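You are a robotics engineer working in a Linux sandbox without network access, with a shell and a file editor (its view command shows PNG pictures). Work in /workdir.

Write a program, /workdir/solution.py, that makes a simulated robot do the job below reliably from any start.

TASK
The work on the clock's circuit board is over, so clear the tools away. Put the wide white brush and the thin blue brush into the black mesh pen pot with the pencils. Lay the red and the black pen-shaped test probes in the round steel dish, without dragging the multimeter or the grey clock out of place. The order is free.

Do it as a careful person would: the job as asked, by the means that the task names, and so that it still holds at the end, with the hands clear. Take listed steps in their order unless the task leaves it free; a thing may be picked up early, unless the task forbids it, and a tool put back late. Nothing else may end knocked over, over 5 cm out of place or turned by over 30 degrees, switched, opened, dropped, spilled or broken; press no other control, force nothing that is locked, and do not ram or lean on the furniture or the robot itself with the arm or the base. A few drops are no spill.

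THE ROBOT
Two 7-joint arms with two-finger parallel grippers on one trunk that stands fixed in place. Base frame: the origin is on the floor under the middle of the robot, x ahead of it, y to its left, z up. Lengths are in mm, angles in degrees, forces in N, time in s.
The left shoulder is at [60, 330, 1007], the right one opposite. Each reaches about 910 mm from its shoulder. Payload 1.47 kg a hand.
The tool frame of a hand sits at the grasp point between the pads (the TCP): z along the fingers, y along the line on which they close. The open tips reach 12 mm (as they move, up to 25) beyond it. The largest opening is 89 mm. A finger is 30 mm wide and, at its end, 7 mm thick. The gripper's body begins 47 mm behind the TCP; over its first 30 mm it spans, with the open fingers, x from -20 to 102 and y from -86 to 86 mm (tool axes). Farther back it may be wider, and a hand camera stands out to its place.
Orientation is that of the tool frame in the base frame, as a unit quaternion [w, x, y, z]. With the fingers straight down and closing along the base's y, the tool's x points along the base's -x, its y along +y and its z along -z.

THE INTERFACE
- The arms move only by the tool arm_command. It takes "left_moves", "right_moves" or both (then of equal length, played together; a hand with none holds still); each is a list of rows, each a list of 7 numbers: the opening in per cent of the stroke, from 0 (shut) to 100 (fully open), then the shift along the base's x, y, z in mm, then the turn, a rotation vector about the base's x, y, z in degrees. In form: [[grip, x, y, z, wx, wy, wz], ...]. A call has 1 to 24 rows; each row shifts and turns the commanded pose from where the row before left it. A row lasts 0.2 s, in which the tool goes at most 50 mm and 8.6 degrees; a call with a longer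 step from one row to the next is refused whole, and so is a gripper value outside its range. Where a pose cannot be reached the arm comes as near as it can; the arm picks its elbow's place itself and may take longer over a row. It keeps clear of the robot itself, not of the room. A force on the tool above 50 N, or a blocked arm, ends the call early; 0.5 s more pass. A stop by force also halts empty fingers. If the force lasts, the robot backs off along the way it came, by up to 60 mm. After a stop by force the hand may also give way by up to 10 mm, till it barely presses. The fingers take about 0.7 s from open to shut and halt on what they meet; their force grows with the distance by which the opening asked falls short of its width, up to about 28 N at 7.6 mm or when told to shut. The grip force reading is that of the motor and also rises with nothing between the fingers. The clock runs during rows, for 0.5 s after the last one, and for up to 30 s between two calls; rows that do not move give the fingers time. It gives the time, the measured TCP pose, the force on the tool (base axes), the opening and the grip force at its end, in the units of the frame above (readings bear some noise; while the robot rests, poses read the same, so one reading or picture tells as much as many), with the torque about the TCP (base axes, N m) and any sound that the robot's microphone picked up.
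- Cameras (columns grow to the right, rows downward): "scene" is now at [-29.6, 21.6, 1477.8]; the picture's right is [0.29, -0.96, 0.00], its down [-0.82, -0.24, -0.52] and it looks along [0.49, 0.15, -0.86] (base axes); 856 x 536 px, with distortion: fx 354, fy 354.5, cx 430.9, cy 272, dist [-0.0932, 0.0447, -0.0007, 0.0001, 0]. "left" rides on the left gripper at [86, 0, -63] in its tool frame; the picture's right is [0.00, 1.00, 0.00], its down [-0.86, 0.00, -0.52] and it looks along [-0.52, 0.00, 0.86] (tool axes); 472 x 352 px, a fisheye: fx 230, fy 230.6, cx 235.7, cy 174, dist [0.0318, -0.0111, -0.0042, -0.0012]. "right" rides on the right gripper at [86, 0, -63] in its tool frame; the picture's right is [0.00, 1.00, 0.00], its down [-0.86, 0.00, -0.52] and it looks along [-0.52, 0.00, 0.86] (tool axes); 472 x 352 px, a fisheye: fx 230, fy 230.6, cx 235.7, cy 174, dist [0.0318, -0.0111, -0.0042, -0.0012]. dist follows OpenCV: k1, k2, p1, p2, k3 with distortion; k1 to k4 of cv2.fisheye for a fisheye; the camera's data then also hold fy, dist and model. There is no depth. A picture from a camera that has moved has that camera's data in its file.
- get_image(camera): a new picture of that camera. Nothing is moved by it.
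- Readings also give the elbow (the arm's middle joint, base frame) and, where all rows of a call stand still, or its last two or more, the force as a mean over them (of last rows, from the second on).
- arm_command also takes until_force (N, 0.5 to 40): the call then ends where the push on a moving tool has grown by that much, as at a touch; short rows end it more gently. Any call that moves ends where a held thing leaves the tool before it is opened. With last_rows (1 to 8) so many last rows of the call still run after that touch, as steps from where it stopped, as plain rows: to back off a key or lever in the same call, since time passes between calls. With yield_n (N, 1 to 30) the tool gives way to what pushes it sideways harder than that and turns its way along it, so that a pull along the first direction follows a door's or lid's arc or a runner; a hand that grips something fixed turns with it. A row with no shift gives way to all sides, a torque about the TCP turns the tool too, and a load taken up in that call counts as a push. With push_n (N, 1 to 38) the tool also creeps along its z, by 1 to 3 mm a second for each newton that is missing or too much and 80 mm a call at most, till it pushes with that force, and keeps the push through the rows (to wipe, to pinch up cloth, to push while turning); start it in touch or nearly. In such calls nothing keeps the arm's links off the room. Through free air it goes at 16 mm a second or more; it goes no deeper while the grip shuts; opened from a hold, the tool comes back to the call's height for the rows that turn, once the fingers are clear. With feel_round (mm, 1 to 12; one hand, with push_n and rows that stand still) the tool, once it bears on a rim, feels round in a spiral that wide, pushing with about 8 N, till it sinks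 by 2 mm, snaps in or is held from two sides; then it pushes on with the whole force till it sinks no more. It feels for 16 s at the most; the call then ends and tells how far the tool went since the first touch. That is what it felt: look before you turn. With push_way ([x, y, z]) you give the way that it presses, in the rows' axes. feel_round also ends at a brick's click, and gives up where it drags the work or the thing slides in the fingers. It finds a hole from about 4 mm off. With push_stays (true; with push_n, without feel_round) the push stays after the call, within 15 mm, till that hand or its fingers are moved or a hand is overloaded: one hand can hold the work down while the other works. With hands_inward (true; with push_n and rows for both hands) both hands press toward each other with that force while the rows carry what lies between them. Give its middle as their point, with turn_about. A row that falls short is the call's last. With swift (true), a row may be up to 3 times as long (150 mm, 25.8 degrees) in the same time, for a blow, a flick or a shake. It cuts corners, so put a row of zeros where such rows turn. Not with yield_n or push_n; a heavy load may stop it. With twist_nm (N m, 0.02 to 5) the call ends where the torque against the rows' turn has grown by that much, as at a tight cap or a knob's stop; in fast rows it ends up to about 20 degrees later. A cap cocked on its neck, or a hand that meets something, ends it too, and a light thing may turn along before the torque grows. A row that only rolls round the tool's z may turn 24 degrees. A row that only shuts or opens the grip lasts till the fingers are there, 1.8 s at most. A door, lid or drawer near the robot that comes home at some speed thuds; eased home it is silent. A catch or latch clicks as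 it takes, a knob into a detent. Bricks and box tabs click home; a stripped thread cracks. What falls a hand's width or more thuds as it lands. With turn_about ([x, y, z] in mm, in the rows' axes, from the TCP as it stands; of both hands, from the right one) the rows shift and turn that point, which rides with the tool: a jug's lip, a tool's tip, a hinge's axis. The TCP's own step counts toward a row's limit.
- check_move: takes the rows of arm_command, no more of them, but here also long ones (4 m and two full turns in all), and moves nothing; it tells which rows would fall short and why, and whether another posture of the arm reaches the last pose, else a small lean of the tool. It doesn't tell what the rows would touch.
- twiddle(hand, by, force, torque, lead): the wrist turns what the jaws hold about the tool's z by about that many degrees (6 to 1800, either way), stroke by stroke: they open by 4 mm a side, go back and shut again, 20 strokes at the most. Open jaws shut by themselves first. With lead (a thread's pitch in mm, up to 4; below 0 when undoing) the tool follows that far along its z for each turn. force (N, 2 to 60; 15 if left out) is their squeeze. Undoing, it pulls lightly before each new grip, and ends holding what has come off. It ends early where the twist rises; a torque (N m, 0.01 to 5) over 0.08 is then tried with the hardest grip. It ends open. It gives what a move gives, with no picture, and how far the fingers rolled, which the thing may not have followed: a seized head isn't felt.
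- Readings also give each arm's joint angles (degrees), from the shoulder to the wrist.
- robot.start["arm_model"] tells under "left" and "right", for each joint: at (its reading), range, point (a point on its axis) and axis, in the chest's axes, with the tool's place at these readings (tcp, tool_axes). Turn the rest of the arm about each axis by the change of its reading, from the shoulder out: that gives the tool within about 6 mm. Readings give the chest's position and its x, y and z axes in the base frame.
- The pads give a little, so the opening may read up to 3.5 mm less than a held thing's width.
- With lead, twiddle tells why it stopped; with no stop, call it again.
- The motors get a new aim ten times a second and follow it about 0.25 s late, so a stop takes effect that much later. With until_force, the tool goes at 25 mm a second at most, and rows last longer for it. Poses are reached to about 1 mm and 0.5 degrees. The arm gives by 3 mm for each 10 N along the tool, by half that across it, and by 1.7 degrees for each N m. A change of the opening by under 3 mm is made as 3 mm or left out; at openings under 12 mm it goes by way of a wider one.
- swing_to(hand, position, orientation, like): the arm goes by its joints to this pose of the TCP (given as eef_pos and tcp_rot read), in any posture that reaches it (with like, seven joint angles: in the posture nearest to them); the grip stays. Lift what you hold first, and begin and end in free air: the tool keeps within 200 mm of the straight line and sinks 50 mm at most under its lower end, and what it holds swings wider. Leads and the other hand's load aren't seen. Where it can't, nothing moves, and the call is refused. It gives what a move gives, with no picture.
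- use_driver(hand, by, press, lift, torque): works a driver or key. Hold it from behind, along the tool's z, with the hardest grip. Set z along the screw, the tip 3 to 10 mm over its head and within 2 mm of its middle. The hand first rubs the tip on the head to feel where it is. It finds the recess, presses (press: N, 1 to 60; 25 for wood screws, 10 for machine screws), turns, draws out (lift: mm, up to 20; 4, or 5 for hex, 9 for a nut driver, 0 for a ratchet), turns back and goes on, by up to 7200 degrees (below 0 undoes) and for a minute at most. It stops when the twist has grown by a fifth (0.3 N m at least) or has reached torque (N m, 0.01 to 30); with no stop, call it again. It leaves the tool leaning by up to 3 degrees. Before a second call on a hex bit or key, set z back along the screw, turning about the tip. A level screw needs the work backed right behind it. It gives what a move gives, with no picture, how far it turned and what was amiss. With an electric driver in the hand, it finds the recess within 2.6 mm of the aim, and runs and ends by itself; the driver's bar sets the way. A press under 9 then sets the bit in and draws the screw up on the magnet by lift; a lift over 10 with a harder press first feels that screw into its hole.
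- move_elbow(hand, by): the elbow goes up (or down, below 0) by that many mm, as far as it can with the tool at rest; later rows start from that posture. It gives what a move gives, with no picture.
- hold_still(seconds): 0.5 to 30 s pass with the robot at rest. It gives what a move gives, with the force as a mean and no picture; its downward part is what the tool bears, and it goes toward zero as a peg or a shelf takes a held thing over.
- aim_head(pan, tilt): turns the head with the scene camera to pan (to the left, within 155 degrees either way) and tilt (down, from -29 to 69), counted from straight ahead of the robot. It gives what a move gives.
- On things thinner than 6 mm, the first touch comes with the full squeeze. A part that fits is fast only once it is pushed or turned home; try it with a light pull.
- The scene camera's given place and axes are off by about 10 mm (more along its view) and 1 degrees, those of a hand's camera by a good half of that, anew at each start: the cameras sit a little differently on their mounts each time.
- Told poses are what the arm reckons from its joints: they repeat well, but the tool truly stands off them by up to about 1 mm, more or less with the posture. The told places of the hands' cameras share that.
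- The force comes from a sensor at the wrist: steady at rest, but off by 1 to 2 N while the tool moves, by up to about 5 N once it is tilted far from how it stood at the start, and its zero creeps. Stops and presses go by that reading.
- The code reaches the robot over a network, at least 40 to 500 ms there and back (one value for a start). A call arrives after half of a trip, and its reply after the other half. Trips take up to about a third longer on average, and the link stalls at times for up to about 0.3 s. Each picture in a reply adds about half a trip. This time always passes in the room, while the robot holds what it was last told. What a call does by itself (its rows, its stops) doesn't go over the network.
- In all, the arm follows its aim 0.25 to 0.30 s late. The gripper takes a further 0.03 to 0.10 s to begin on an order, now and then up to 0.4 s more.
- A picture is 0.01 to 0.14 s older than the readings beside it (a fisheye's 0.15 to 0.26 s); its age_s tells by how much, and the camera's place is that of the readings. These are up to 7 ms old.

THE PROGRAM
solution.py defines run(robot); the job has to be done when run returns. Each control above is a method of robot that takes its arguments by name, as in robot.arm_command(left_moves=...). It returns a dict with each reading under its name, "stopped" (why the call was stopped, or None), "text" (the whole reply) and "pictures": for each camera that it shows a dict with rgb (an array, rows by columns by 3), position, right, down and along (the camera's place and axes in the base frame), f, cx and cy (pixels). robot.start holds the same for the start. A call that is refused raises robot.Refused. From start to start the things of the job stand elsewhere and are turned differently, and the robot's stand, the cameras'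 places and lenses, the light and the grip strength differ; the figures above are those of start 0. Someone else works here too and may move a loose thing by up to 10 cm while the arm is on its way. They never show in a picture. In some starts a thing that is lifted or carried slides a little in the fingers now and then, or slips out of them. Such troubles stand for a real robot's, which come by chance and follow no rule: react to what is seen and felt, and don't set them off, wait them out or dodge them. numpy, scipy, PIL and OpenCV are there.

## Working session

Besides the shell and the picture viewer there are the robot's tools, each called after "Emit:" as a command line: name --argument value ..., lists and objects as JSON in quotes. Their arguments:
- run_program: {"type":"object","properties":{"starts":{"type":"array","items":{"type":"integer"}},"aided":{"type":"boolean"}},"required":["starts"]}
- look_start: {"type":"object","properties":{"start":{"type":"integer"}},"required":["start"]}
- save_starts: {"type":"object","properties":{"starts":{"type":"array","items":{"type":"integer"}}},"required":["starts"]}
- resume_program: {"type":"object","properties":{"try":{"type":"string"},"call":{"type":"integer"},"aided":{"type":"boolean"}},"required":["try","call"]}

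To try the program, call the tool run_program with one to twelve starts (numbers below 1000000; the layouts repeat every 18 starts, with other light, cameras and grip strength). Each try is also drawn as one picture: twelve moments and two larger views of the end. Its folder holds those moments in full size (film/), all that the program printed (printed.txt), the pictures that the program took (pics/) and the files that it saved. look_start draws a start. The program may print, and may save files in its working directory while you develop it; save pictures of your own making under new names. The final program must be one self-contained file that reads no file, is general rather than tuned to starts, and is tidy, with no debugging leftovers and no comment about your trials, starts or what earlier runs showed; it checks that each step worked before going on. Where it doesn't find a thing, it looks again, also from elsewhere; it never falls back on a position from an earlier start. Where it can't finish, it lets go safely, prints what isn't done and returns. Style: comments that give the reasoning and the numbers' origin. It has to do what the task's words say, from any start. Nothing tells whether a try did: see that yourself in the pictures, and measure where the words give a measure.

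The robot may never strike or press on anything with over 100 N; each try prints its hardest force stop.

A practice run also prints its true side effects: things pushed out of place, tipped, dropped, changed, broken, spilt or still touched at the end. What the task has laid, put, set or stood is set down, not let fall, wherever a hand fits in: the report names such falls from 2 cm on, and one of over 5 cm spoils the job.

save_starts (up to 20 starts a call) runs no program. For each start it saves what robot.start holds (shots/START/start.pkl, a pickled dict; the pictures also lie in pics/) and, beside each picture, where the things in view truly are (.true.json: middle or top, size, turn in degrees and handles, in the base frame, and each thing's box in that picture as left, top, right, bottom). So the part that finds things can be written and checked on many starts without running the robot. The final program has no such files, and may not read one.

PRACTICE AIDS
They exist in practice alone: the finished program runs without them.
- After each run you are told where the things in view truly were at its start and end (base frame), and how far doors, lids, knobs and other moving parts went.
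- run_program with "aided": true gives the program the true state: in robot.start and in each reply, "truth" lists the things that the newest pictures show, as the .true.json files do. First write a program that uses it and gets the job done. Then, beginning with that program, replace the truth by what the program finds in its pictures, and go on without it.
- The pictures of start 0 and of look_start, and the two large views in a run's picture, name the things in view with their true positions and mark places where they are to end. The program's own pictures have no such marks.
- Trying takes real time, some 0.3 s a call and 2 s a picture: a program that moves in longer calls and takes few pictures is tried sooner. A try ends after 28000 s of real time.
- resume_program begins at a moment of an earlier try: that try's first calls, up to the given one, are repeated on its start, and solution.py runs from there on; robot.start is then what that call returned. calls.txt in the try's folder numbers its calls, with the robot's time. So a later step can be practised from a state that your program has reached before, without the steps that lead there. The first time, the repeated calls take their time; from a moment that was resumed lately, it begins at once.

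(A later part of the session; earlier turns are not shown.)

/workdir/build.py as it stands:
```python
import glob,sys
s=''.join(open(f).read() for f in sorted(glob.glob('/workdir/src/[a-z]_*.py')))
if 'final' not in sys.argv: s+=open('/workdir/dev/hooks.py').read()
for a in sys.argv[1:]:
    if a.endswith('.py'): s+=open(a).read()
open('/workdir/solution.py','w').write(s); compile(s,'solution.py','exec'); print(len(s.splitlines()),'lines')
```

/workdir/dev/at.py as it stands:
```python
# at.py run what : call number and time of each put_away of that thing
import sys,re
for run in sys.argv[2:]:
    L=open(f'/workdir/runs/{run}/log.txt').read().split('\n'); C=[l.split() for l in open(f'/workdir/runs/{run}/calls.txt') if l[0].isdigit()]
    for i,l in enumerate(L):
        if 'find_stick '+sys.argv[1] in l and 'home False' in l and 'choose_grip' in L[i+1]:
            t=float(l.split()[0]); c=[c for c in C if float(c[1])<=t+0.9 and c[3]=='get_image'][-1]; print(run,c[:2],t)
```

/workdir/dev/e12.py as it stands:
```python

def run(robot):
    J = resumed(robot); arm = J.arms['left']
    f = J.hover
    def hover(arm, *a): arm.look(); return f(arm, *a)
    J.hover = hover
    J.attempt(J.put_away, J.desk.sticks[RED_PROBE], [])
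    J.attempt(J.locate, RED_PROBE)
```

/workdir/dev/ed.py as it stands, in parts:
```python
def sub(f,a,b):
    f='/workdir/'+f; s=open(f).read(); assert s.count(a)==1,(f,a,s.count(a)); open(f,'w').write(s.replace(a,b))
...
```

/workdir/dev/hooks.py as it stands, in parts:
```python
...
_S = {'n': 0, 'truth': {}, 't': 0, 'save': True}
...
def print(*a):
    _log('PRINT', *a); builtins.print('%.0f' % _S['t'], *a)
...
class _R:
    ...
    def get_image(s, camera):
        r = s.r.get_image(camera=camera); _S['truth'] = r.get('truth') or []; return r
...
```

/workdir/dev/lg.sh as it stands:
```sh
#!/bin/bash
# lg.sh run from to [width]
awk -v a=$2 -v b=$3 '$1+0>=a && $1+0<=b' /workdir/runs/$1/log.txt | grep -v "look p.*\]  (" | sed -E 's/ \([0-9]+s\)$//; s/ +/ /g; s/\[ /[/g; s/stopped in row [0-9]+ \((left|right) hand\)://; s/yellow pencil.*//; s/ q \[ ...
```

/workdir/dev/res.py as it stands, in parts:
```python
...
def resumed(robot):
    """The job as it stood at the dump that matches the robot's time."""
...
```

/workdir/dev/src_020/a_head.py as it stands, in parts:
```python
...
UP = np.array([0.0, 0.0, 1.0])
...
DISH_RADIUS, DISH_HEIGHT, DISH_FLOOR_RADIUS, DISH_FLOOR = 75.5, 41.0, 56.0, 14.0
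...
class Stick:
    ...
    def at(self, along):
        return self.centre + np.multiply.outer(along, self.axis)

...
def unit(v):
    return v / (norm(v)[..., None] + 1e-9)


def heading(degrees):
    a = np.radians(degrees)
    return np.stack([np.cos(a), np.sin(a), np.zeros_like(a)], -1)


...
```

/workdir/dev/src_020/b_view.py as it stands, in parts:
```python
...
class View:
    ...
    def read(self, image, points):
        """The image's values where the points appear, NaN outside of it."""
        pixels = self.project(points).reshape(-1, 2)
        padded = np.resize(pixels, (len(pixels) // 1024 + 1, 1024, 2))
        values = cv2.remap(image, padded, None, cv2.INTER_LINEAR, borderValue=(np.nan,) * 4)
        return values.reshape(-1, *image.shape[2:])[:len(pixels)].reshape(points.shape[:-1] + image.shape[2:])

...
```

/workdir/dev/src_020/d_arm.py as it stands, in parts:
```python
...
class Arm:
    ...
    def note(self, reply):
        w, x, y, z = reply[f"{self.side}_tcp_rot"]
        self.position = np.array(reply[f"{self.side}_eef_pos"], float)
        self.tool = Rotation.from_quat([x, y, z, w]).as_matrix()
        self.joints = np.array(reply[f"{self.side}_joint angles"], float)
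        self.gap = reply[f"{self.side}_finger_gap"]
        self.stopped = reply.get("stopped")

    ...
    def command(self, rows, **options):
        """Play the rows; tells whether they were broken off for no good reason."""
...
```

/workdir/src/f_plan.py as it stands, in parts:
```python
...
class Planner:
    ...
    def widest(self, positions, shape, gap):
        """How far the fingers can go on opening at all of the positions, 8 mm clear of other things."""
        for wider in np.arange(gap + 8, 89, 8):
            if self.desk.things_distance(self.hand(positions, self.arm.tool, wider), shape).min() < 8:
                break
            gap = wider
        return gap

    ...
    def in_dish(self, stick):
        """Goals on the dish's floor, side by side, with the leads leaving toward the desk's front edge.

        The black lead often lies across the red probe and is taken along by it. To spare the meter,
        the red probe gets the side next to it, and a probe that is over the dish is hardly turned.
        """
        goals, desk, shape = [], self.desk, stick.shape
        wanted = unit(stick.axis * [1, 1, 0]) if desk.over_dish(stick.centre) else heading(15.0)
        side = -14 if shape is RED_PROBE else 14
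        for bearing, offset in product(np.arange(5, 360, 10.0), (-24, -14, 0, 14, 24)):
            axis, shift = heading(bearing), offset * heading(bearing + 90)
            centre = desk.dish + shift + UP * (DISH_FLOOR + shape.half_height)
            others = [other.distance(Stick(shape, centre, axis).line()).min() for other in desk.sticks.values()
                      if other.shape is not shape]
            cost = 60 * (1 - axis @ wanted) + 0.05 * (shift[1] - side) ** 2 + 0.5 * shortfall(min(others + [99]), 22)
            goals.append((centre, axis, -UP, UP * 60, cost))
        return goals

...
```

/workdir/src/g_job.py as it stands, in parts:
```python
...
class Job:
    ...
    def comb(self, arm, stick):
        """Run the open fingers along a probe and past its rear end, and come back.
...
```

```bash
cd /workdir; grep "lower False" runs/017*/log.txt runs/020*/log.txt runs/016*/log.txt | sed -E 's/runs.//; s/.log.txt:/ /; s/ +/ /g; s/ x \[[^]]*\]//; s/sc 0.*//' | cut -c1-160; python build.py
```

```text
017_start37 229 lower False cost 22 z [ 0. 0. -100.] off [-1.5 0. 19.2] red probe [574.5 473.8 791.5] [94 35 0] 
017_start37 238 lower False cost 44 z [ 0. 0. -100.] off [ 0.3 0.2 21.3] red probe [572.8 482.9 793.8] [94 34 1] 
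017_start37 248 lower False cost 55 z [ 0. 0. -100.] off [ 0.1 -0.2 22. ] red probe [563. 478.1 794.3] [76 64 0] 
017_start38 155 lower False cost 6 z [ -0. -0. -100.] off [-0.6 0.7 15.9] black probe [521.8 472. 787.8] [86 50 0] 
017_start38 167 lower False cost 4 z [ -0. -0. -100.] off [ 0.3 0.8 10.7] black probe [538.2 448.4 782.6] [86 50 0] 
017_start38 265 lower False cost 28 z [ 0. -0. -100.] off [-0.4 0.1 23. ] red probe [527.7 446.9 794.8] [ 98 -17 0] 
017_start38 275 lower False cost 48 z [ 0. 0. -100.] off [ 0. 0.1 23.8] red probe [530.2 436.5 795.7] [100 0 0] 
017_start38 294 lower False cost 93 z [ -0. 0. -100.] off [-0.1 -0.4 22. ] red probe [529.6 445.2 793.9] [-99 17 0] 
017_start39 241 lower False cost 27 z [ -5. -3. -100.] off [ 0.3 0.1 13.9] red probe [618.2 479.3 786.6] [87 50 1] 
017_start40 238 lower False cost 30 z [ 7. 0. -100.] off [ 1.4 0.8 12. ] red probe [633.1 488. 785.1] [100 0 0] 
017_start40 248 lower False cost 72 z [ 7. 0. -100.] off [ 0.8 1.2 12.1] red probe [631.8 498.3 785. ] [100 0 0] 
017_start40 338 lower False cost 30 z [ 6. 2. -100.] off [-0. 0.1 50.4] red probe [639.5 500.6 823.4] [94 34 0] 
017_start40 346 lower False cost 25 z [ 7. 0. -100.] off [ 0.3 0.4 39.5] red probe [631.7 502.1 812.6] [100 1 0] 
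017_start40 355 lower False cost 54 z [ 7. 0. -100.] off [ 0.1 0.4 34.9] red probe [631.1 511.5 807.9] [100 0 0] 
017_start40 370 lower False cost 119 z [ 4. 5. -100.] off [ 0.4 1. 59.2] red probe [647.5 510.8 832.3] [64 77 0] 
017_start40 380 lower False cost 66 z [ 6. -2. -100.] off [-0.2 0.9 50.8] red probe [621.8 503.9 823.9] [ 94 -34 0] 
017_start40 394 lower False cost 44 z [-28. -20. -94.] off [-0.2 1. 21.3] red probe [620.6 470.6 809.9] [-76 -58 28] 
017_start40 549 lower False cost 19 z [ -0. -0. -100.] off [ 1.3 -0.6 14.9] red probe [634.4 510.5 787.9] [99 17 0] 
017_start40 559 lower False cost 45 z [ -0. -0. -100.] off [-0.5 -0.1 22.2] red probe [635.5 501.3 795.2] [99 17 0] 
017_start40 568 lower False cost 43 z [ -0. 0. -100.] off [-0.2 0.3 21. ] red probe [628.7 511.7 793.9] [ 99 -17 0] 
017_start44 221 lower False cost 21 z [ 0. 0. -100.] off [ 0.2 0.2 11. ] red probe [570. 471.1 783.5] [76 65 0] 
017_start44 230 lower False cost 30 z [ 0. 0. -100.] off [ 0.8 -0. 16.7] red probe [567.5 479.4 789.2] [87 50 0] 
017_start46 1078 lower False cost 47 z [99. 0. 11.] off [-0.9 1.3 68. ] white brush [568.5 -45.5 931. ] [ -1 1 100] 
017_start46 1100 lower False cost 85 z [98. 17. 14.] off [ 0. 1.3 73.6] white brush [577.9 -39.9 936.6] [ 0 1 100] 
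017_start46 1123 lower False cost 81 z [ 94. -35. 7.] off [ -0.3 0.9 -14.9] white brush [565.8 -72. 847.7] [ 4 -10 99] 
017_start48 221 lower False cost 25 z [ -6. -3. -100.] off [ 0.3 -0.1 20.9] red probe [568.8 477.2 792.4] [87 50 0] 
017_start48 230 lower False cost 27 z [ -4. -5. -100.] off [-0.2 -0.4 23.7] red probe [560.8 471.7 795.2] [64 77 0] 
020_start40 150 lower False cost 6 z [ 1. 0. -100.] off [ 0. -0.4 22.7] black probe [625.2 522.4 795.3] [97 26 0] 
020_start40 159 lower False cost 10 z [ 1. 0. -100.] off [-0. 0.4 20.5] black probe [624.2 532.9 793.1] [97 26 0] 
020_start40 169 lower False cost 7 z [ 1. 0. -100.] off [ 0.7 0.4 18.9] black probe [616.8 529.4 791.5] [82 58 0] 
020_start46 420 lower False cost 52 z [100. -0. -2.] off [ 2. 14.8 90.9] blue brush [574. -35.1 930.5] [ 2 16 99] 
016_start31 236 lower False cost 34 z [ -0. -0. -100.] off [ 0.5 -0.2 10.6] red probe [615.6 528.4 782.7] [76 65 0] 
016_start33 227 lower False cost 12 z [ 0. 0. -100.] off [ 0.1 -0.3 22.4] red probe [536.2 446.5 794.6] [86 50 -1] 
016_start33 236 lower False cost 38 z [ 0. 0. -100.] off [-0.4 -0.4 24.5] red probe [541.3 437.5 796.8] [86 50 0] 
016_start33 246 lower False cost 66 z [ 0. 0. -100.] off [ 0.9 1. 21.2] red probe [549.4 445.7 793.5] [64 77 0] 
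016_start33 519 lower False cost 74 z [ 98. -17. -6.] off [-0.8 -1.1 40.8] white brush [ 468.2 -188.4 886.8] [ -2 0 100] 
016_start34 144 lower False cost 5 z [ 5. 3. -100.] off [-0. 0.8 14.8] black probe [587.2 448.1 786.4] [87 50 0] 
016_start34 153 lower False cost 5 z [ 5. 3. -100.] off [ 0.6 0.3 10. ] black probe [574.4 472.6 781.5] [86 50 -1] 
016_start34 235 lower False cost 52 z [ 7. 0. -100.] off [ 1.3 -0.1 28. ] red probe [563.1 473.3 799.6] [100 0 0] 
016_start35 226 lower False cost 14 z [ -6. -4. -100.] off [-0.2 0.1 29.1] red probe [571.3 471.4 801.1] [86 50 0] 
016_start35 234 lower False cost 37 z [ -6. -4. -100.] off [ 0.4 0.3 20.5] red probe [567.6 478.7 792.4] [86 50 -1] 
1774 lines
```

```bash
cd /workdir; bash dev/lg.sh 017_start48 210 245 230 | grep -v swing; awk '$2>214 && $2<224' runs/017_start48/calls.txt; cat > dev/e13.py <<'EOF'

def run(robot):
    robot = _R(robot)
    class A(Arm):
        def __init__(s):
            s.robot, s.side, s.grip, s.held = robot, 'left', 0, None
            s.note(robot.hold_still(seconds=0.5))
    arm = A()
    n = [0]
    def truth():
        r = robot.get_image(camera='left'); cv2.imwrite('e%02d.png' % n[0], r['pictures']['left']['rgb'][..., ::-1]); n[0] += 1
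        builtins.print(arm.position, arm.reply['left_contact_force'], arm.reply['left_torque'], ' '.join(f"{t['name'][:6]}{np.int32(t['centre']).tolist()}" for t in _S['truth'] if any(w in t['name'] for w in ('probe', 'dish', 'multi'))))
    truth()
    for i in range(7):
        arm.command([[0, 0, 0, -3, 0, 0, 0], [0] * 7, [0] * 7]); truth()
EOF
python build.py dev/e13.py
```

```text
 214 follow left [553.5 470.3 853.8] gap 9.3 F [0.0, -0.3, 0.2] 
 214 carry clear 44 elbow [203.8, 347.9, 1267.1]
 216 look p026 left cam [629.7 507.3 903.6] test p[567, 479, 834]y30t7 test p[591, 455, 772]y41t23
 216 find_home dish True [580.5 456.6 752. ] sc 0.85 n1 
 218 follow left [554.1 469. 853. ] gap 9.3 F [0.1, 0.1, 0.3] 
 221 feel to [554.1 469.1 806.9] left [554.4 469. 813.8] gap 9.3 F [0.9, 0.3, 0.7]  the force on the
 221 lower False cost 25 z [-6. -3. -100.] x [86. 50. -7.] off [0.3 -0.1 20.9] red probe [568.8 477.2 792.4] [87 50 0] sc 0.00
 222 follow left [553.7 468.8 853.3] gap 8.7 F [0.3, 0.0, -0.1] 
 224 follow left [551.7 459.7 852.5] gap 8.7 F [0.1, 0.0, 0.1] 
 225 look p027 left cam [611.4 520.6 901.8] test p[562, 473, 833]y50t13 test p[591, 455, 772]y41t22
 225 find_home dish True [579.5 456.6 752. ] sc 0.86 n1 
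 227 follow left [550.6 458.7 853.4] gap 8.7 F [-0.1, 0.1, 0.1] 
 230 feel to [550.4 459.3 806.9] left [550.2 458.9 816.6] gap 8.7 F [0.0, 0.2, 0.5]  the force on the
 230 lower False cost 27 z [-4. -5. -100.] x [64. 76. -7.] off [-0.2 -0.4 23.7] red probe [560.8 471.7 795.2] [64 77 0] sc 0.00
 231 follow left [549.9 459. 852.4] gap 8.7 F [-0.3, -0.1, 0.2] 
 232 follow left [558.8 452.9 852.8] gap 8.7 F [0.1, -0.1, 0.0] 
 233 look p028 left cam [618.3 513.7 902. ] test p[569, 466, 833]y50t12 steel [580, 459, 774]y-90t0
 233 find_home dish True [580.5 457. 752. ] sc 0.91 n1 
 235 follow left [559. 457.3 852.9] gap 8.7 F [-0.1, -0.2, 0.1] 
 238 feel to [558.7 457. 806.9] left [559.5 457.4 807.9] gap 8.7 F [0.4, -0.1, 1.4] 
 240 feel to [558.7 457. 777.9] left [559.9 457.7 801.7] gap 8.7 F [1.4, 0.5, 1.4]  the force on the 
 240 lower True cost 48 z [-5. -4. -100.] x [76. 64. -7.] off [1.2 0.7 8.8] red probe [572.7 468.3 780.3] [77 64 0] sc 0.00
 241 jaws left [559.1 457.6 802.2] gap 22.3 F [0.1, -0.1, 0.6] 
108 214.5 s arm_command
109 215.6 s hold_still
110 215.7 s get_image
111 217.5 s arm_command
112 217.6 s check_move
113 220.7 s arm_command
114 222.0 s arm_command
115 223.5 s arm_command
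1789 lines
```

Emit:
resume_program --try "017_start48" --call 113 --aided true

```text
start 48: the program ran to its end; ended at 232 s after 16 calls; force stops 0; side effects: probe red is still touched; picture: runs/028_start48/film.png
truly, at the start (base frame, mm): flat brush middle [629.0, 106.0, 774.0], turned 171.0 degrees; pen pot middle [529.0, -192.0, 802.0], turned 15.0 degrees; fine brush middle [574.0, -112.0, 756.0], turned 180.0 degrees; test probe middle [607.0, 271.0, 759.0], turned -88.0 degrees; steel parts dish middle [580.0, 460.0, 774.0], turned -90.0 degrees; test probe middle [767.0, 501.0, 759.0], turned 53.0 degrees; multimeter middle [512.0, 270.0, 766.0], turned -20.0 degrees; alarm clock middle [655.0, 196.0, 772.0], turned -95.0 degrees; test lead plug middle [507.0, 231.0, 787.0], turned -20.0 degrees; test lead plug middle [503.0, 218.0, 787.0], turned -20.0 degrees; range dial middle [511.0, 266.0, 783.0], turned to 135.0 degrees (shut 0.0, open 270.0); short pencil middle [518.0, -199.0, 823.0], turned 15.0 degrees; short pencil middle [540.0, -185.0, 823.0], turned 15.0 degrees; test lead middle [578.0, 340.0, 755.0]; ribbon cable middle [617.0, 196.0, 777.0], its own corners [[614.0, 204.0, 762.0], [614.0, 187.0, 762.0], [627.0, 187.0, 788.0], [628.0, 204.0, 788.0]], 53% lying open; clock circuit board middle [599.0, 189.0, 757.0], turned -90.0 degrees
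truly, at the end (base frame, mm): flat brush middle [629.0, 106.0, 774.0], turned 171.0 degrees; pen pot middle [529.0, -192.0, 802.0], turned 15.0 degrees; fine brush middle [574.0, -112.0, 756.0], turned 180.0 degrees; test probe middle [570.0, 478.0, 775.0], turned 30.0 degrees; steel parts dish middle [579.0, 459.0, 775.0], turned -90.0 degrees; test probe middle [590.0, 454.0, 774.0], turned 41.0 degrees; multimeter middle [512.0, 270.0, 766.0], turned -20.0 degrees; alarm clock middle [655.0, 196.0, 772.0], turned -95.0 degrees; phone power button middle [598.0, 570.0, 759.0], slid to -0.0 (shut 0.0, open 1.0); volume down button middle [619.0, 577.0, 759.0], slid to -0.0 (shut 0.0, open 1.0); test lead middle [498.0, 362.0, 750.0]; phone middle [573.0, 599.0, 758.0], turned -70.0 degrees; volume up button middle [629.0, 581.0, 759.0], slid to -0.0 (shut 0.0, open 1.0); ctrl key middle [721.0, 394.0, 782.0], slid to -0.0 (shut 0.0, open 4.0); sys key middle [720.0, 370.0, 782.0], slid to -0.0 (shut 0.0, open 4.0); shift key middle [740.0, 384.0, 782.0], slid to -0.0 (shut 0.0, open 4.0)
truly, parts that move: range dial turns from 0 (shut) to 270 (open) degrees: 135 at the start, 135 to 135 on the way, 135 at the end; menu mouse button slides from 0 (shut) to 1 (open) mm: -0 at the start, -0 to -0 on the way, -0 at the end; main mouse button slides from 0 (shut) to 1 (open) mm: -0 at the start, -0 to -0 on the way, -0 at the end; keypad enter key slides from 0 (shut) to 4 (open) mm: -0 at the start, -0 to -0 on the way, -0 at the end; keypad period key slides from 0 (shut) to 4 (open) mm: -0 at the start, -0 to -0 on the way, -0 at the end; keypad three key slides from 0 (shut) to 4 (open) mm: -0 at the start, -0 to -0 on the way, -0 at the end; keypad plus key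 slides from 0 (shut) to 4 (open) mm: -0 at the start, -0 to -0 on the way, -0 at the end; keypad six key slides from 0 (shut) to 4 (open) mm: -0 at the start, -0 to -0 on the way, -0 at the end
[554.4 469.  814.1] [0.5, 0.3, 0.7] [-0.01, 0.02, 0.0] test p[569, 478, 794] steel [580, 460, 774] test p[591, 455, 772] multim[512, 270, 766]
[554.3 468.8 811.1] [0.3, -0.1, 0.8] [0.03, 0.0, 0.0] test p[569, 478, 791] steel [580, 460, 774] test p[591, 455, 772] multim[512, 270, 766]
[554.8 469.  808.1] [0.1, 0.2, 0.9] [-0.03, -0.03, 0.01] test p[569, 478, 788] steel [580, 460, 774] test p[591, 455, 772] multim[512, 270, 766]
[555.  469.1 805.6] [1.1, 0.5, 2.2] [-0.07, 0.01, 0.02] test p[569, 478, 786] steel [580, 460, 774] test p[591, 455, 772] multim[512, 270, 766]
[554.7 469.2 803.3] [1.7, 0.5, 2.5] [-0.06, 0.03, 0.02] test p[569, 478, 783] steel [579, 459, 775] test p[591, 455, 774] multim[512, 270, 766]
[554.6 469.4 799.6] [2.3, 0.2, 2.2] [0.0, 0.03, 0.04] test p[569, 478, 779] steel [578, 459, 776] test p[590, 454, 775] multim[512, 270, 766]
[554.9 469.4 797.3] [2.2, 0.3, 2.9] [-0.01, 0.1, 0.03] test p[569, 478, 777] steel [578, 459, 777] test p[589, 454, 776] multim[512, 270, 766]
[556.  469.8 795.5] [2.8, 0.9, 4.6] [-0.06, 0.07, 0.03] test p[570, 478, 775] steel [579, 459, 775] test p[590, 454, 774] multim[512, 270, 766]
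```

```bash
cd /workdir; python - <<'EOF'
import cv2,numpy as np,pickle
R='runs/028_start48/'
a=[cv2.resize(cv2.imread(R+'e%02d.png'%i),None,fx=1.1,fy=1.1,interpolation=cv2.INTER_CUBIC) for i in (0,3,7)]
cv2.imwrite('v/a.png',np.hstack(a))
EOF
```

```text
(no output)
```

View /workdir/v/a.png

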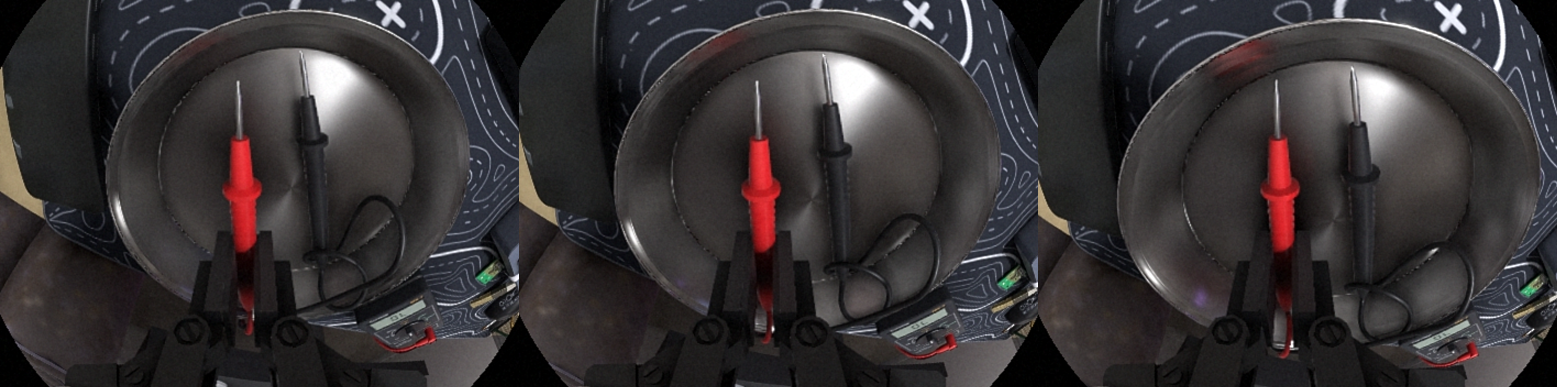

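```bash
cd /workdir; python - <<'EOF'
exec(open('/workdir/dev/ed.py').read())
sub('src/f_plan.py','''            axis, shift = heading(bearing), offset * heading(bearing + 90)
            centre = desk.dish + shift + UP * (DISH_FLOOR + shape.half_height)
''','''            # 8 degrees nose down, it rests on its tip and collar before its lead has to bend over the rim.
            axis, shift = unit(heading(bearing) - 0.14 * UP), offset * heading(bearing + 90)
            centre = desk.dish + shift + UP * (DISH_FLOOR + shape.half_height + 4)
''')
EOF
python build.py
```

```text
1775 lines
```

Emit:
run_program --starts '[76,77,65,66,63,56,54,64]' --aided true

```text
start 76: the program ran to its end; ended at 534 s after 261 calls; force stops 0; side effects: none; picture: runs/029_start76/film.png
truly, at the start (base frame, mm): flat brush middle [679.0, 157.0, 774.0], turned 171.0 degrees; pen pot middle [582.0, -135.0, 802.0], turned 93.0 degrees; fine brush middle [639.0, -35.0, 756.0], turned 0.0 degrees; test probe middle [657.0, 321.0, 759.0], turned -88.0 degrees; steel parts dish middle [630.0, 510.0, 774.0], turned -90.0 degrees; test probe middle [706.0, 400.0, 759.0], turned -90.0 degrees; multimeter middle [569.0, 346.0, 766.0], turned 180.0 degrees; alarm clock middle [705.0, 246.0, 772.0], turned -95.0 degrees; short pencil middle [577.0, -123.0, 823.0], turned 93.0 degrees; short pencil middle [587.0, -147.0, 823.0], turned 93.0 degrees
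truly, at the end (base frame, mm): flat brush middle [554.0, -134.0, 846.0], turned 156.0 degrees; pen pot middle [582.0, -135.0, 802.0], turned 93.0 degrees; fine brush middle [560.0, -151.0, 836.0], turned -147.0 degrees; test probe middle [634.0, 487.0, 782.0], turned 16.0 degrees; steel parts dish middle [630.0, 510.0, 774.0], turned -90.0 degrees; test probe middle [630.0, 525.0, 775.0], turned 22.0 degrees; multimeter middle [569.0, 346.0, 766.0], turned 180.0 degrees; alarm clock middle [705.0, 246.0, 772.0], turned -95.0 degrees; test lead plug middle [561.0, 398.0, 787.0], turned 180.0 degrees; test lead plug middle [561.0, 384.0, 787.0], turned 180.0 degrees; range dial middle [569.0, 350.0, 783.0], turned to 135.0 degrees (shut 0.0, open 270.0); short pencil middle [587.0, -147.0, 822.0], turned 93.0 degrees; short pencil middle [579.0, -124.0, 822.0], turned 98.0 degrees; test lead middle [521.0, 427.0, 706.0]; test lead middle [642.0, 496.0, 778.0]; ribbon cable middle [667.0, 246.0, 777.0], its own corners [[664.0, 254.0, 762.0], [664.0, 237.0, 762.0], [677.0, 238.0, 788.0], [678.0, 255.0, 788.0]], 53% lying open
truly, parts that move: menu mouse button slides from 0 (shut) to 1 (open) mm: -0 at the start, -0 to -0 on the way, -0 at the end; main mouse button slides from 0 (shut) to 1 (open) mm: -0 at the start, -0 to -0 on the way, -0 at the end; keypad enter key slides from 0 (shut) to 4 (open) mm: -0 at the start, -0 to -0 on the way, -0 at the end; keypad period key slides from 0 (shut) to 4 (open) mm: -0 at the start, -0 to -0 on the way, -0 at the end; keypad three key slides from 0 (shut) to 4 (open) mm: -0 at the start, -0 to -0 on the way, -0 at the end; scroll wheel turns from 0 (shut) to 360 (open) degrees: -0 at the start, -0 to -0 on the way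, -0 at the end; keypad plus key slides from 0 (shut) to 4 (open) mm: -0 at the start, -0 to -0 on the way, -0 at the end; computer power button slides from 0 (shut) to 2 (open) mm: -0 at the start, -0 to -0 on the way, -0 at the end

start 77: the program ran to its end; ended at 527 s after 290 calls; force stops 0; side effects: none; picture: runs/029_start77/film.png
truly, at the start (base frame, mm): flat brush middle [629.0, 156.0, 774.0], turned 171.0 degrees; pen pot middle [530.0, -116.0, 802.0], turned -169.0 degrees; fine brush middle [624.0, -205.0, 756.0], turned -8.0 degrees; test probe middle [583.0, 361.0, 760.0], turned 97.0 degrees; steel parts dish middle [580.0, 510.0, 774.0], turned -90.0 degrees; test probe middle [755.0, 530.0, 758.0], turned -174.0 degrees; multimeter middle [510.0, 316.0, 766.0], turned -1.0 degrees; alarm clock middle [655.0, 246.0, 772.0], turned -95.0 degrees; short pencil middle [519.0, -123.0, 823.0], turned -169.0 degrees; short pencil middle [541.0, -110.0, 823.0], turned -169.0 degrees; computer mouse middle [597.0, 61.0, 773.0], turned -91.0 degrees; menu mouse button middle [635.0, 44.0, 775.0], slid to -0.0 (shut 0.0, open 1.0); main mouse button middle [636.0, 76.0, 775.0], slid to -0.0 (shut 0.0, open 1.0); test lead plug middle [517.0, 264.0, 787.0], turned -1.0 degrees; test lead plug middle [518.0, 278.0, 787.0], turned -1.0 degrees; range dial middle [510.0, 312.0, 783.0], turned to 135.0 degrees (shut 0.0, open 270.0)
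truly, at the end (base frame, mm): flat brush middle [515.0, -124.0, 836.0], turned 166.0 degrees; pen pot middle [531.0, -116.0, 802.0], turned -169.0 degrees; fine brush middle [544.0, -125.0, 826.0], turned -60.0 degrees; test probe middle [580.0, 484.0, 781.0], turned 7.0 degrees; steel parts dish middle [580.0, 510.0, 774.0], turned -90.0 degrees; test probe middle [586.0, 522.0, 777.0], turned -4.0 degrees; multimeter middle [510.0, 316.0, 766.0], turned -1.0 degrees; alarm clock middle [655.0, 246.0, 772.0], turned -95.0 degrees; range dial middle [510.0, 312.0, 783.0], turned to 135.0 degrees (shut 0.0, open 270.0); test lead plug middle [518.0, 278.0, 787.0], turned -1.0 degrees; test lead plug middle [517.0, 264.0, 787.0], turned -1.0 degrees; test lead middle [560.0, 418.0, 766.0]; short pencil middle [518.0, -118.0, 822.0], turned -157.0 degrees; short pencil middle [541.0, -109.0, 822.0], turned -175.0 degrees; ribbon cable middle [617.0, 246.0, 777.0], its own corners [[614.0, 254.0, 762.0], [614.0, 237.0, 762.0], [627.0, 237.0, 788.0], [628.0, 254.0, 788.0]], 53% lying open; computer power button middle [755.0, -503.0, 1121.0], slid to -0.0 (shut 0.0, open 2.0)
truly, parts that move: menu mouse button slides from 0 (shut) to 1 (open) mm: -0 at the start, -0 to -0 on the way, -0 at the end; main mouse button slides from 0 (shut) to 1 (open) mm: -0 at the start, -0 to -0 on the way, -0 at the end; range dial turns from 0 (shut) to 270 (open) degrees: 135 at the start, 135 to 135 on the way, 135 at the end; keypad enter key slides from 0 (shut) to 4 (open) mm: -0 at the start, -0 to -0 on the way, -0 at the end; keypad period key slides from 0 (shut) to 4 (open) mm: -0 at the start, -0 to -0 on the way, -0 at the end; keypad three key slides from 0 (shut) to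 4 (open) mm: -0 at the start, -0 to -0 on the way, -0 at the end; scroll wheel turns from 0 (shut) to 360 (open) degrees: -0 at the start, -0 to -0 on the way, -0 at the end; keypad plus key slides from 0 (shut) to 4 (open) mm: -0 at the start, -0 to -0 on the way, -0 at the end
203 Setback: something is in the way to the red probe.

start 65: the program ran to its end; ended at 474 s after 258 calls; force stops 0; side effects: none; picture: runs/029_start65/film.png
truly, at the start (base frame, mm): flat brush middle [679.0, 107.0, 774.0], turned 171.0 degrees; pen pot middle [656.0, -258.0, 802.0], turned 115.0 degrees; fine brush middle [559.0, -131.0, 756.0], turned -20.0 degrees; test probe middle [657.0, 271.0, 759.0], turned -88.0 degrees; steel parts dish middle [630.0, 460.0, 774.0], turned -90.0 degrees; test probe middle [703.0, 350.0, 758.0], turned -90.0 degrees; multimeter middle [540.0, 284.0, 768.0], turned 158.0 degrees; alarm clock middle [705.0, 196.0, 772.0], turned -95.0 degrees; range dial middle [542.0, 289.0, 785.0], turned to 135.0 degrees (shut 0.0, open 270.0); test lead plug middle [546.0, 323.0, 788.0], turned 158.0 degrees; test lead plug middle [552.0, 336.0, 788.0], turned 158.0 degrees; test lead middle [533.0, 325.0, 710.0]; ribbon cable middle [667.0, 196.0, 777.0], its own corners [[664.0, 204.0, 762.0], [664.0, 187.0, 762.0], [677.0, 188.0, 788.0], [678.0, 205.0, 788.0]], 53% lying open; clock circuit board middle [649.0, 190.0, 757.0], turned -90.0 degrees; short pencil middle [647.0, -249.0, 823.0], turned 115.0 degrees
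truly, at the end (base frame, mm): flat brush middle [631.0, -262.0, 838.0], turned 163.0 degrees; pen pot middle [656.0, -258.0, 802.0], turned 115.0 degrees; fine brush middle [662.0, -272.0, 826.0], turned -59.0 degrees; test probe middle [637.0, 447.0, 776.0], turned 15.0 degrees; steel parts dish middle [630.0, 460.0, 774.0], turned -90.0 degrees; test probe middle [630.0, 475.0, 776.0], turned 15.0 degrees; multimeter middle [544.0, 293.0, 768.0], turned 158.0 degrees; alarm clock middle [705.0, 196.0, 772.0], turned -95.0 degrees; test lead plug middle [550.0, 332.0, 788.0], turned 158.0 degrees; test lead plug middle [555.0, 345.0, 788.0], turned 158.0 degrees; range dial middle [545.0, 297.0, 785.0], turned to 135.0 degrees (shut 0.0, open 270.0); test lead middle [587.0, 453.0, 782.0]; short pencil middle [655.0, -246.0, 822.0], turned 123.0 degrees; short pencil middle [672.0, -262.0, 823.0], turned 106.0 degrees; test lead middle [513.0, 328.0, 691.0]; travel adaptor middle [549.0, 686.0, 798.0], turned -90.0 degrees
truly, parts that move: range dial turns from 0 (shut) to 270 (open) degrees: 135 at the start, 135 to 135 on the way, 135 at the end; menu mouse button slides from 0 (shut) to 1 (open) mm: -0 at the start, -0 to -0 on the way, -0 at the end; main mouse button slides from 0 (shut) to 1 (open) mm: -0 at the start, -0 to -0 on the way, -0 at the end; keypad enter key slides from 0 (shut) to 4 (open) mm: -0 at the start, -0 to -0 on the way, -0 at the end; keypad period key slides from 0 (shut) to 4 (open) mm: -0 at the start, -0 to -0 on the way, -0 at the end; keypad zero key slides from 0 (shut) to 4 (open) mm: -0 at the start, -0 to -0 on the way, -0 at the end; keypad three key slides from 0 (shut) to 4 (open) mm: -0 at the start, -0 to -0 on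 the way, -0 at the end; scroll wheel turns from 0 (shut) to 360 (open) degrees: -0 at the start, -0 to -0 on the way, -0 at the end

start 66: the program ran to its end; ended at 583 s after 296 calls; force stops 0; side effects: none; picture: runs/029_start66/film.png
truly, at the start (base frame, mm): flat brush middle [629.0, 106.0, 774.0], turned 171.0 degrees; pen pot middle [529.0, -192.0, 802.0], turned 15.0 degrees; fine brush middle [574.0, -112.0, 756.0], turned 180.0 degrees; test probe middle [607.0, 271.0, 759.0], turned -88.0 degrees; steel parts dish middle [580.0, 460.0, 774.0], turned -90.0 degrees; test probe middle [767.0, 501.0, 759.0], turned 53.0 degrees; multimeter middle [512.0, 270.0, 766.0], turned -20.0 degrees; alarm clock middle [655.0, 196.0, 772.0], turned -95.0 degrees; short pencil middle [540.0, -185.0, 823.0], turned 15.0 degrees; short pencil middle [518.0, -199.0, 823.0], turned 15.0 degrees; computer mouse middle [597.0, 11.0, 773.0], turned -91.0 degrees; test lead plug middle [507.0, 231.0, 787.0], turned -20.0 degrees; test lead plug middle [503.0, 218.0, 787.0], turned -20.0 degrees; range dial middle [511.0, 266.0, 783.0], turned to 135.0 degrees (shut 0.0, open 270.0); menu mouse button middle [635.0, -6.0, 775.0], slid to -0.0 (shut 0.0, open 1.0); main mouse button middle [636.0, 26.0, 775.0], slid to -0.0 (shut 0.0, open 1.0)
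truly, at the end (base frame, mm): flat brush middle [529.0, -173.0, 846.0], turned -23.0 degrees; pen pot middle [529.0, -192.0, 802.0], turned 15.0 degrees; fine brush middle [538.0, -222.0, 839.0], turned -73.0 degrees; test probe middle [585.0, 436.0, 780.0], turned 14.0 degrees; steel parts dish middle [580.0, 460.0, 774.0], turned -90.0 degrees; test probe middle [581.0, 473.0, 774.0], turned 18.0 degrees; multimeter middle [512.0, 270.0, 766.0], turned -20.0 degrees; alarm clock middle [655.0, 196.0, 772.0], turned -95.0 degrees; short pencil middle [518.0, -199.0, 823.0], turned 15.0 degrees; test lead middle [511.0, 377.0, 773.0]; short pencil middle [540.0, -185.0, 823.0], turned 15.0 degrees; range dial middle [511.0, 266.0, 783.0], turned to 135.0 degrees (shut 0.0, open 270.0); test lead plug middle [507.0, 231.0, 787.0], turned -20.0 degrees; test lead plug middle [502.0, 218.0, 787.0], turned -20.0 degrees; travel adaptor middle [499.0, 686.0, 798.0], turned -90.0 degrees; plastic jug middle [684.0, -413.0, 818.0], turned -10.0 degrees
truly, parts that move: range dial turns from 0 (shut) to 270 (open) degrees: 135 at the start, 135 to 135 on the way, 135 at the end; menu mouse button slides from 0 (shut) to 1 (open) mm: -0 at the start, -0 to -0 on the way, -0 at the end; main mouse button slides from 0 (shut) to 1 (open) mm: -0 at the start, -0 to -0 on the way, -0 at the end; keypad enter key slides from 0 (shut) to 4 (open) mm: -0 at the start, -0 to -0 on the way, -0 at the end; keypad period key slides from 0 (shut) to 4 (open) mm: -0 at the start, -0 to -0 on the way, -0 at the end; keypad three key slides from 0 (shut) to 4 (open) mm: -0 at the start, -0 to -0 on the way, -0 at the end; scroll wheel turns from 0 (shut) to 360 (open) degrees: -0 at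 the start, -0 to -0 on the way, -0 at the end; keypad plus key slides from 0 (shut) to 4 (open) mm: -0 at the start, -0 to -0 on the way, -0 at the end

start 63: the program ran to its end; ended at 520 s after 289 calls; force stops 0; side effects: none; picture: runs/029_start63/film.png
truly, at the start (base frame, mm): flat brush middle [629.0, 107.0, 774.0], turned 171.0 degrees; pen pot middle [540.0, -181.0, 802.0], turned 113.0 degrees; fine brush middle [630.0, -171.0, 756.0], turned -103.0 degrees; test probe middle [607.0, 271.0, 759.0], turned -88.0 degrees; steel parts dish middle [544.0, 444.0, 774.0], turned 9.0 degrees; test probe middle [656.0, 350.0, 759.0], turned -89.0 degrees; multimeter middle [531.0, 279.0, 766.0], turned -5.0 degrees; alarm clock middle [655.0, 196.0, 772.0], turned -95.0 degrees; short pencil middle [531.0, -171.0, 823.0], turned 113.0 degrees; short pencil middle [549.0, -191.0, 823.0], turned 113.0 degrees; test lead plug middle [535.0, 227.0, 787.0], turned -5.0 degrees; test lead plug middle [536.0, 240.0, 787.0], turned -5.0 degrees; range dial middle [531.0, 275.0, 783.0], turned to 135.0 degrees (shut 0.0, open 270.0); test lead middle [509.0, 245.0, 734.0]; computer mouse middle [597.0, 11.0, 773.0], turned -91.0 degrees
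truly, at the end (base frame, mm): flat brush middle [537.0, -193.0, 834.0], turned -80.0 degrees; pen pot middle [540.0, -181.0, 802.0], turned 113.0 degrees; fine brush middle [543.0, -200.0, 828.0], turned -52.0 degrees; test probe middle [552.0, 430.0, 776.0], turned 15.0 degrees; steel parts dish middle [544.0, 444.0, 774.0], turned 9.0 degrees; test probe middle [544.0, 459.0, 776.0], turned 21.0 degrees; multimeter middle [531.0, 279.0, 766.0], turned -5.0 degrees; alarm clock middle [655.0, 196.0, 772.0], turned -95.0 degrees; short pencil middle [553.0, -188.0, 823.0], turned 99.0 degrees; short pencil middle [539.0, -170.0, 822.0], turned 107.0 degrees; range dial middle [531.0, 275.0, 783.0], turned to 135.0 degrees (shut 0.0, open 270.0); test lead plug middle [536.0, 240.0, 787.0], turned -5.0 degrees; test lead plug middle [535.0, 227.0, 787.0], turned -5.0 degrees; test lead middle [479.0, 248.0, 741.0]; travel adaptor middle [499.0, 686.0, 798.0], turned -90.0 degrees; plastic jug middle [684.0, -413.0, 818.0], turned -10.0 degrees
truly, parts that move: range dial turns from 0 (shut) to 270 (open) degrees: 135 at the start, 135 to 135 on the way, 135 at the end; menu mouse button slides from 0 (shut) to 1 (open) mm: -0 at the start, -0 to -0 on the way, -0 at the end; main mouse button slides from 0 (shut) to 1 (open) mm: -0 at the start, -0 to -0 on the way, -0 at the end; keypad enter key slides from 0 (shut) to 4 (open) mm: -0 at the start, -0 to -0 on the way, -0 at the end; keypad period key slides from 0 (shut) to 4 (open) mm: -0 at the start, -0 to -0 on the way, -0 at the end; keypad three key slides from 0 (shut) to 4 (open) mm: -0 at the start, -0 to -0 on the way, -0 at the end; scroll wheel turns from 0 (shut) to 360 (open) degrees: -0 at the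 start, -0 to -0 on the way, -0 at the end; keypad plus key slides from 0 (shut) to 4 (open) mm: -0 at the start, -0 to -0 on the way, -0 at the end

start 56: the program ran to its end; ended at 555 s after 277 calls; force stops 0; side effects: none; picture: runs/029_start56/film.png
truly, at the start (base frame, mm): flat brush middle [579.0, 106.0, 774.0], turned 171.0 degrees; pen pot middle [521.0, -211.0, 802.0], turned -20.0 degrees; fine brush middle [629.0, -206.0, 756.0], turned -99.0 degrees; test probe middle [557.0, 271.0, 759.0], turned -88.0 degrees; steel parts dish middle [530.0, 460.0, 774.0], turned -90.0 degrees; test probe middle [673.0, 510.0, 759.0], turned -69.0 degrees; multimeter middle [443.0, 220.0, 766.0], turned 7.0 degrees; alarm clock middle [605.0, 196.0, 772.0], turned -95.0 degrees; short pencil middle [508.0, -211.0, 823.0], turned -20.0 degrees; short pencil middle [534.0, -211.0, 823.0], turned -20.0 degrees; computer mouse middle [547.0, 11.0, 773.0], turned -91.0 degrees; menu mouse button middle [585.0, -6.0, 775.0], slid to -0.0 (shut 0.0, open 1.0); main mouse button middle [586.0, 26.0, 775.0], slid to -0.0 (shut 0.0, open 1.0); test lead plug middle [457.0, 169.0, 787.0], turned 7.0 degrees; range dial middle [444.0, 216.0, 783.0], turned to 135.0 degrees (shut 0.0, open 270.0); test lead plug middle [456.0, 183.0, 787.0], turned 7.0 degrees
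truly, at the end (base frame, mm): flat brush middle [517.0, -231.0, 835.0], turned -60.0 degrees; pen pot middle [522.0, -211.0, 802.0], turned -20.0 degrees; fine brush middle [525.0, -230.0, 829.0], turned -69.0 degrees; test probe middle [540.0, 450.0, 776.0], turned 26.0 degrees; steel parts dish middle [530.0, 460.0, 774.0], turned -90.0 degrees; test probe middle [531.0, 474.0, 773.0], turned 19.0 degrees; multimeter middle [443.0, 220.0, 766.0], turned 7.0 degrees; alarm clock middle [605.0, 196.0, 772.0], turned -95.0 degrees; short pencil middle [512.0, -205.0, 821.0], turned 0.0 degrees; short pencil middle [536.0, -209.0, 822.0], turned -69.0 degrees; test lead middle [497.0, 338.0, 770.0]; range dial middle [444.0, 216.0, 783.0], turned to 135.0 degrees (shut 0.0, open 270.0); test lead plug middle [456.0, 183.0, 787.0], turned 7.0 degrees; test lead plug middle [457.0, 169.0, 787.0], turned 7.0 degrees; plastic jug middle [634.0, -413.0, 818.0], turned -10.0 degrees; phone middle [523.0, 599.0, 758.0], turned -70.0 degrees
truly, parts that move: menu mouse button slides from 0 (shut) to 1 (open) mm: -0 at the start, -0 to -0 on the way, -0 at the end; main mouse button slides from 0 (shut) to 1 (open) mm: -0 at the start, -0 to -0 on the way, -0 at the end; range dial turns from 0 (shut) to 270 (open) degrees: 135 at the start, 135 to 135 on the way, 135 at the end; keypad enter key slides from 0 (shut) to 4 (open) mm: -0 at the start, -0 to -0 on the way, -0 at the end; keypad period key slides from 0 (shut) to 4 (open) mm: -0 at the start, -0 to -0 on the way, -0 at the end; keypad three key slides from 0 (shut) to 4 (open) mm: -0 at the start, -0 to -0 on the way, -0 at the end; scroll wheel turns from 0 (shut) to 360 (open) degrees: -0 at the start, -0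 to -0 on the way, -0 at the end; keypad plus key slides from 0 (shut) to 4 (open) mm: -0 at the start, -0 to -0 on the way, -0 at the end

start 54: the program ran to its end; ended at 465 s after 260 calls; force stops 0; side effects: none; picture: runs/029_start54/film.png
truly, at the start (base frame, mm): flat brush middle [629.0, 106.0, 774.0], turned 171.0 degrees; pen pot middle [534.0, -165.0, 802.0], turned -149.0 degrees; fine brush middle [641.0, -207.0, 756.0], turned 88.0 degrees; test probe middle [607.0, 271.0, 759.0], turned -88.0 degrees; steel parts dish middle [572.0, 444.0, 774.0], turned -84.0 degrees; test probe middle [739.0, 515.0, 759.0], turned 97.0 degrees; multimeter middle [490.0, 263.0, 766.0], turned -172.0 degrees; alarm clock middle [655.0, 196.0, 772.0], turned -95.0 degrees; short pencil middle [542.0, -155.0, 823.0], turned -149.0 degrees; short pencil middle [526.0, -175.0, 823.0], turned -149.0 degrees; test lead plug middle [477.0, 299.0, 787.0], turned -172.0 degrees; test lead plug middle [475.0, 313.0, 787.0], turned -172.0 degrees; range dial middle [490.0, 267.0, 783.0], turned to 135.0 degrees (shut 0.0, open 270.0); computer mouse middle [597.0, 11.0, 773.0], turned -91.0 degrees; menu mouse button middle [635.0, -6.0, 775.0], slid to -0.0 (shut 0.0, open 1.0); main mouse button middle [636.0, 26.0, 775.0], slid to -0.0 (shut 0.0, open 1.0)
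truly, at the end (base frame, mm): flat brush middle [531.0, -147.0, 846.0], turned -9.0 degrees; pen pot middle [534.0, -165.0, 802.0], turned -149.0 degrees; fine brush middle [549.0, -194.0, 840.0], turned -61.0 degrees; test probe middle [576.0, 430.0, 777.0], turned 14.0 degrees; steel parts dish middle [572.0, 444.0, 774.0], turned -84.0 degrees; test probe middle [566.0, 457.0, 780.0], turned 12.0 degrees; multimeter middle [490.0, 263.0, 766.0], turned -172.0 degrees; alarm clock middle [655.0, 196.0, 772.0], turned -95.0 degrees; test lead plug middle [475.0, 313.0, 787.0], turned -172.0 degrees; test lead plug middle [477.0, 299.0, 787.0], turned -172.0 degrees; range dial middle [489.0, 267.0, 783.0], turned to 135.0 degrees (shut 0.0, open 270.0); short pencil middle [526.0, -175.0, 823.0], turned -149.0 degrees; short pencil middle [542.0, -155.0, 823.0], turned -149.0 degrees; test lead middle [486.0, 312.0, 744.0]; test lead middle [451.0, 354.0, 666.0]; travel adaptor middle [499.0, 686.0, 798.0], turned -90.0 degrees
truly, parts that move: range dial turns from 0 (shut) to 270 (open) degrees: 135 at the start, 135 to 135 on the way, 135 at the end; menu mouse button slides from 0 (shut) to 1 (open) mm: -0 at the start, -0 to -0 on the way, -0 at the end; main mouse button slides from 0 (shut) to 1 (open) mm: -0 at the start, -0 to -0 on the way, -0 at the end; keypad enter key slides from 0 (shut) to 4 (open) mm: -0 at the start, -0 to -0 on the way, -0 at the end; keypad period key slides from 0 (shut) to 4 (open) mm: -0 at the start, -0 to -0 on the way, -0 at the end; keypad three key slides from 0 (shut) to 4 (open) mm: -0 at the start, -0 to -0 on the way, -0 at the end; scroll wheel turns from 0 (shut) to 360 (open) degrees: -0 at the start, -0 to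 -0 on the way, -0 at the end; keypad plus key slides from 0 (shut) to 4 (open) mm: -0 at the start, -0 to -0 on the way, -0 at the end

start 64: the program ran to its end; ended at 711 s after 323 calls; force stops 0; side effects: none; picture: runs/029_start64/film.png
truly, at the start (base frame, mm): flat brush middle [629.0, 156.0, 774.0], turned 171.0 degrees; pen pot middle [582.0, -79.0, 802.0], turned -132.0 degrees; fine brush middle [490.0, -42.0, 756.0], turned -91.0 degrees; test probe middle [607.0, 321.0, 759.0], turned -88.0 degrees; steel parts dish middle [580.0, 510.0, 774.0], turned -90.0 degrees; test probe middle [730.0, 588.0, 759.0], turned 103.0 degrees; multimeter middle [513.0, 358.0, 769.0], turned 90.0 degrees; alarm clock middle [655.0, 246.0, 772.0], turned -95.0 degrees; range dial middle [517.0, 359.0, 786.0], turned to 135.0 degrees (shut 0.0, open 270.0); test lead plug middle [551.0, 367.0, 791.0], turned 90.0 degrees; test lead plug middle [565.0, 367.0, 791.0], turned 90.0 degrees; test lead middle [536.0, 362.0, 744.0]; short pencil middle [577.0, -91.0, 823.0], turned -132.0 degrees; short pencil middle [587.0, -67.0, 823.0], turned -132.0 degrees; ribbon cable middle [617.0, 246.0, 777.0], its own corners [[614.0, 254.0, 762.0], [614.0, 237.0, 762.0], [627.0, 237.0, 788.0], [628.0, 254.0, 788.0]], 53% lying open; clock circuit board middle [599.0, 239.0, 757.0], turned -90.0 degrees
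truly, at the end (base frame, mm): flat brush middle [579.0, -98.0, 835.0], turned -144.0 degrees; pen pot middle [583.0, -79.0, 802.0], turned -132.0 degrees; fine brush middle [566.0, -53.0, 840.0], turned 121.0 degrees; test probe middle [588.0, 498.0, 776.0], turned 17.0 degrees; steel parts dish middle [580.0, 510.0, 774.0], turned -90.0 degrees; test probe middle [576.0, 526.0, 777.0], turned 17.0 degrees; multimeter middle [516.0, 360.0, 769.0], turned 90.0 degrees; alarm clock middle [655.0, 246.0, 772.0], turned -95.0 degrees; range dial middle [519.0, 361.0, 786.0], turned to 135.0 degrees (shut 0.0, open 270.0); test lead plug middle [553.0, 369.0, 791.0], turned 90.0 degrees; test lead plug middle [567.0, 369.0, 791.0], turned 90.0 degrees; test lead middle [502.0, 362.0, 753.0]; test lead middle [475.0, 391.0, 706.0]; ribbon cable middle [617.0, 246.0, 777.0], its own corners [[614.0, 254.0, 762.0], [614.0, 237.0, 762.0], [627.0, 237.0, 788.0], [628.0, 254.0, 788.0]], 53% lying open; short pencil middle [575.0, -88.0, 822.0], turned -130.0 degrees; computer power button middle [755.0, -503.0, 1121.0], slid to -0.0 (shut 0.0, open 2.0)
truly, parts that move: range dial turns from 0 (shut) to 270 (open) degrees: 135 at the start, 135 to 135 on the way, 135 at the end; menu mouse button slides from 0 (shut) to 1 (open) mm: -0 at the start, -0 to -0 on the way, -0 at the end; main mouse button slides from 0 (shut) to 1 (open) mm: -0 at the start, -0 to -0 on the way, -0 at the end; keypad enter key slides from 0 (shut) to 4 (open) mm: -0 at the start, -0 to -0 on the way, -0 at the end; keypad period key slides from 0 (shut) to 4 (open) mm: -0 at the start, -0 to -0 on the way, -0 at the end; keypad three key slides from 0 (shut) to 4 (open) mm: -0 at the start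, -0 to -0 on the way, -0 at the end; scroll wheel turns from 0 (shut) to 360 (open) degrees: -0 at the start, -0 to -0 on the way, -0 at the end; keypad plus key slides from 0 (shut) to 4 (open) mm: -0 at the start, -0 to -0 on the way, -0 at the end
444 Setback: the blue brush slipped out of the fingers.
```

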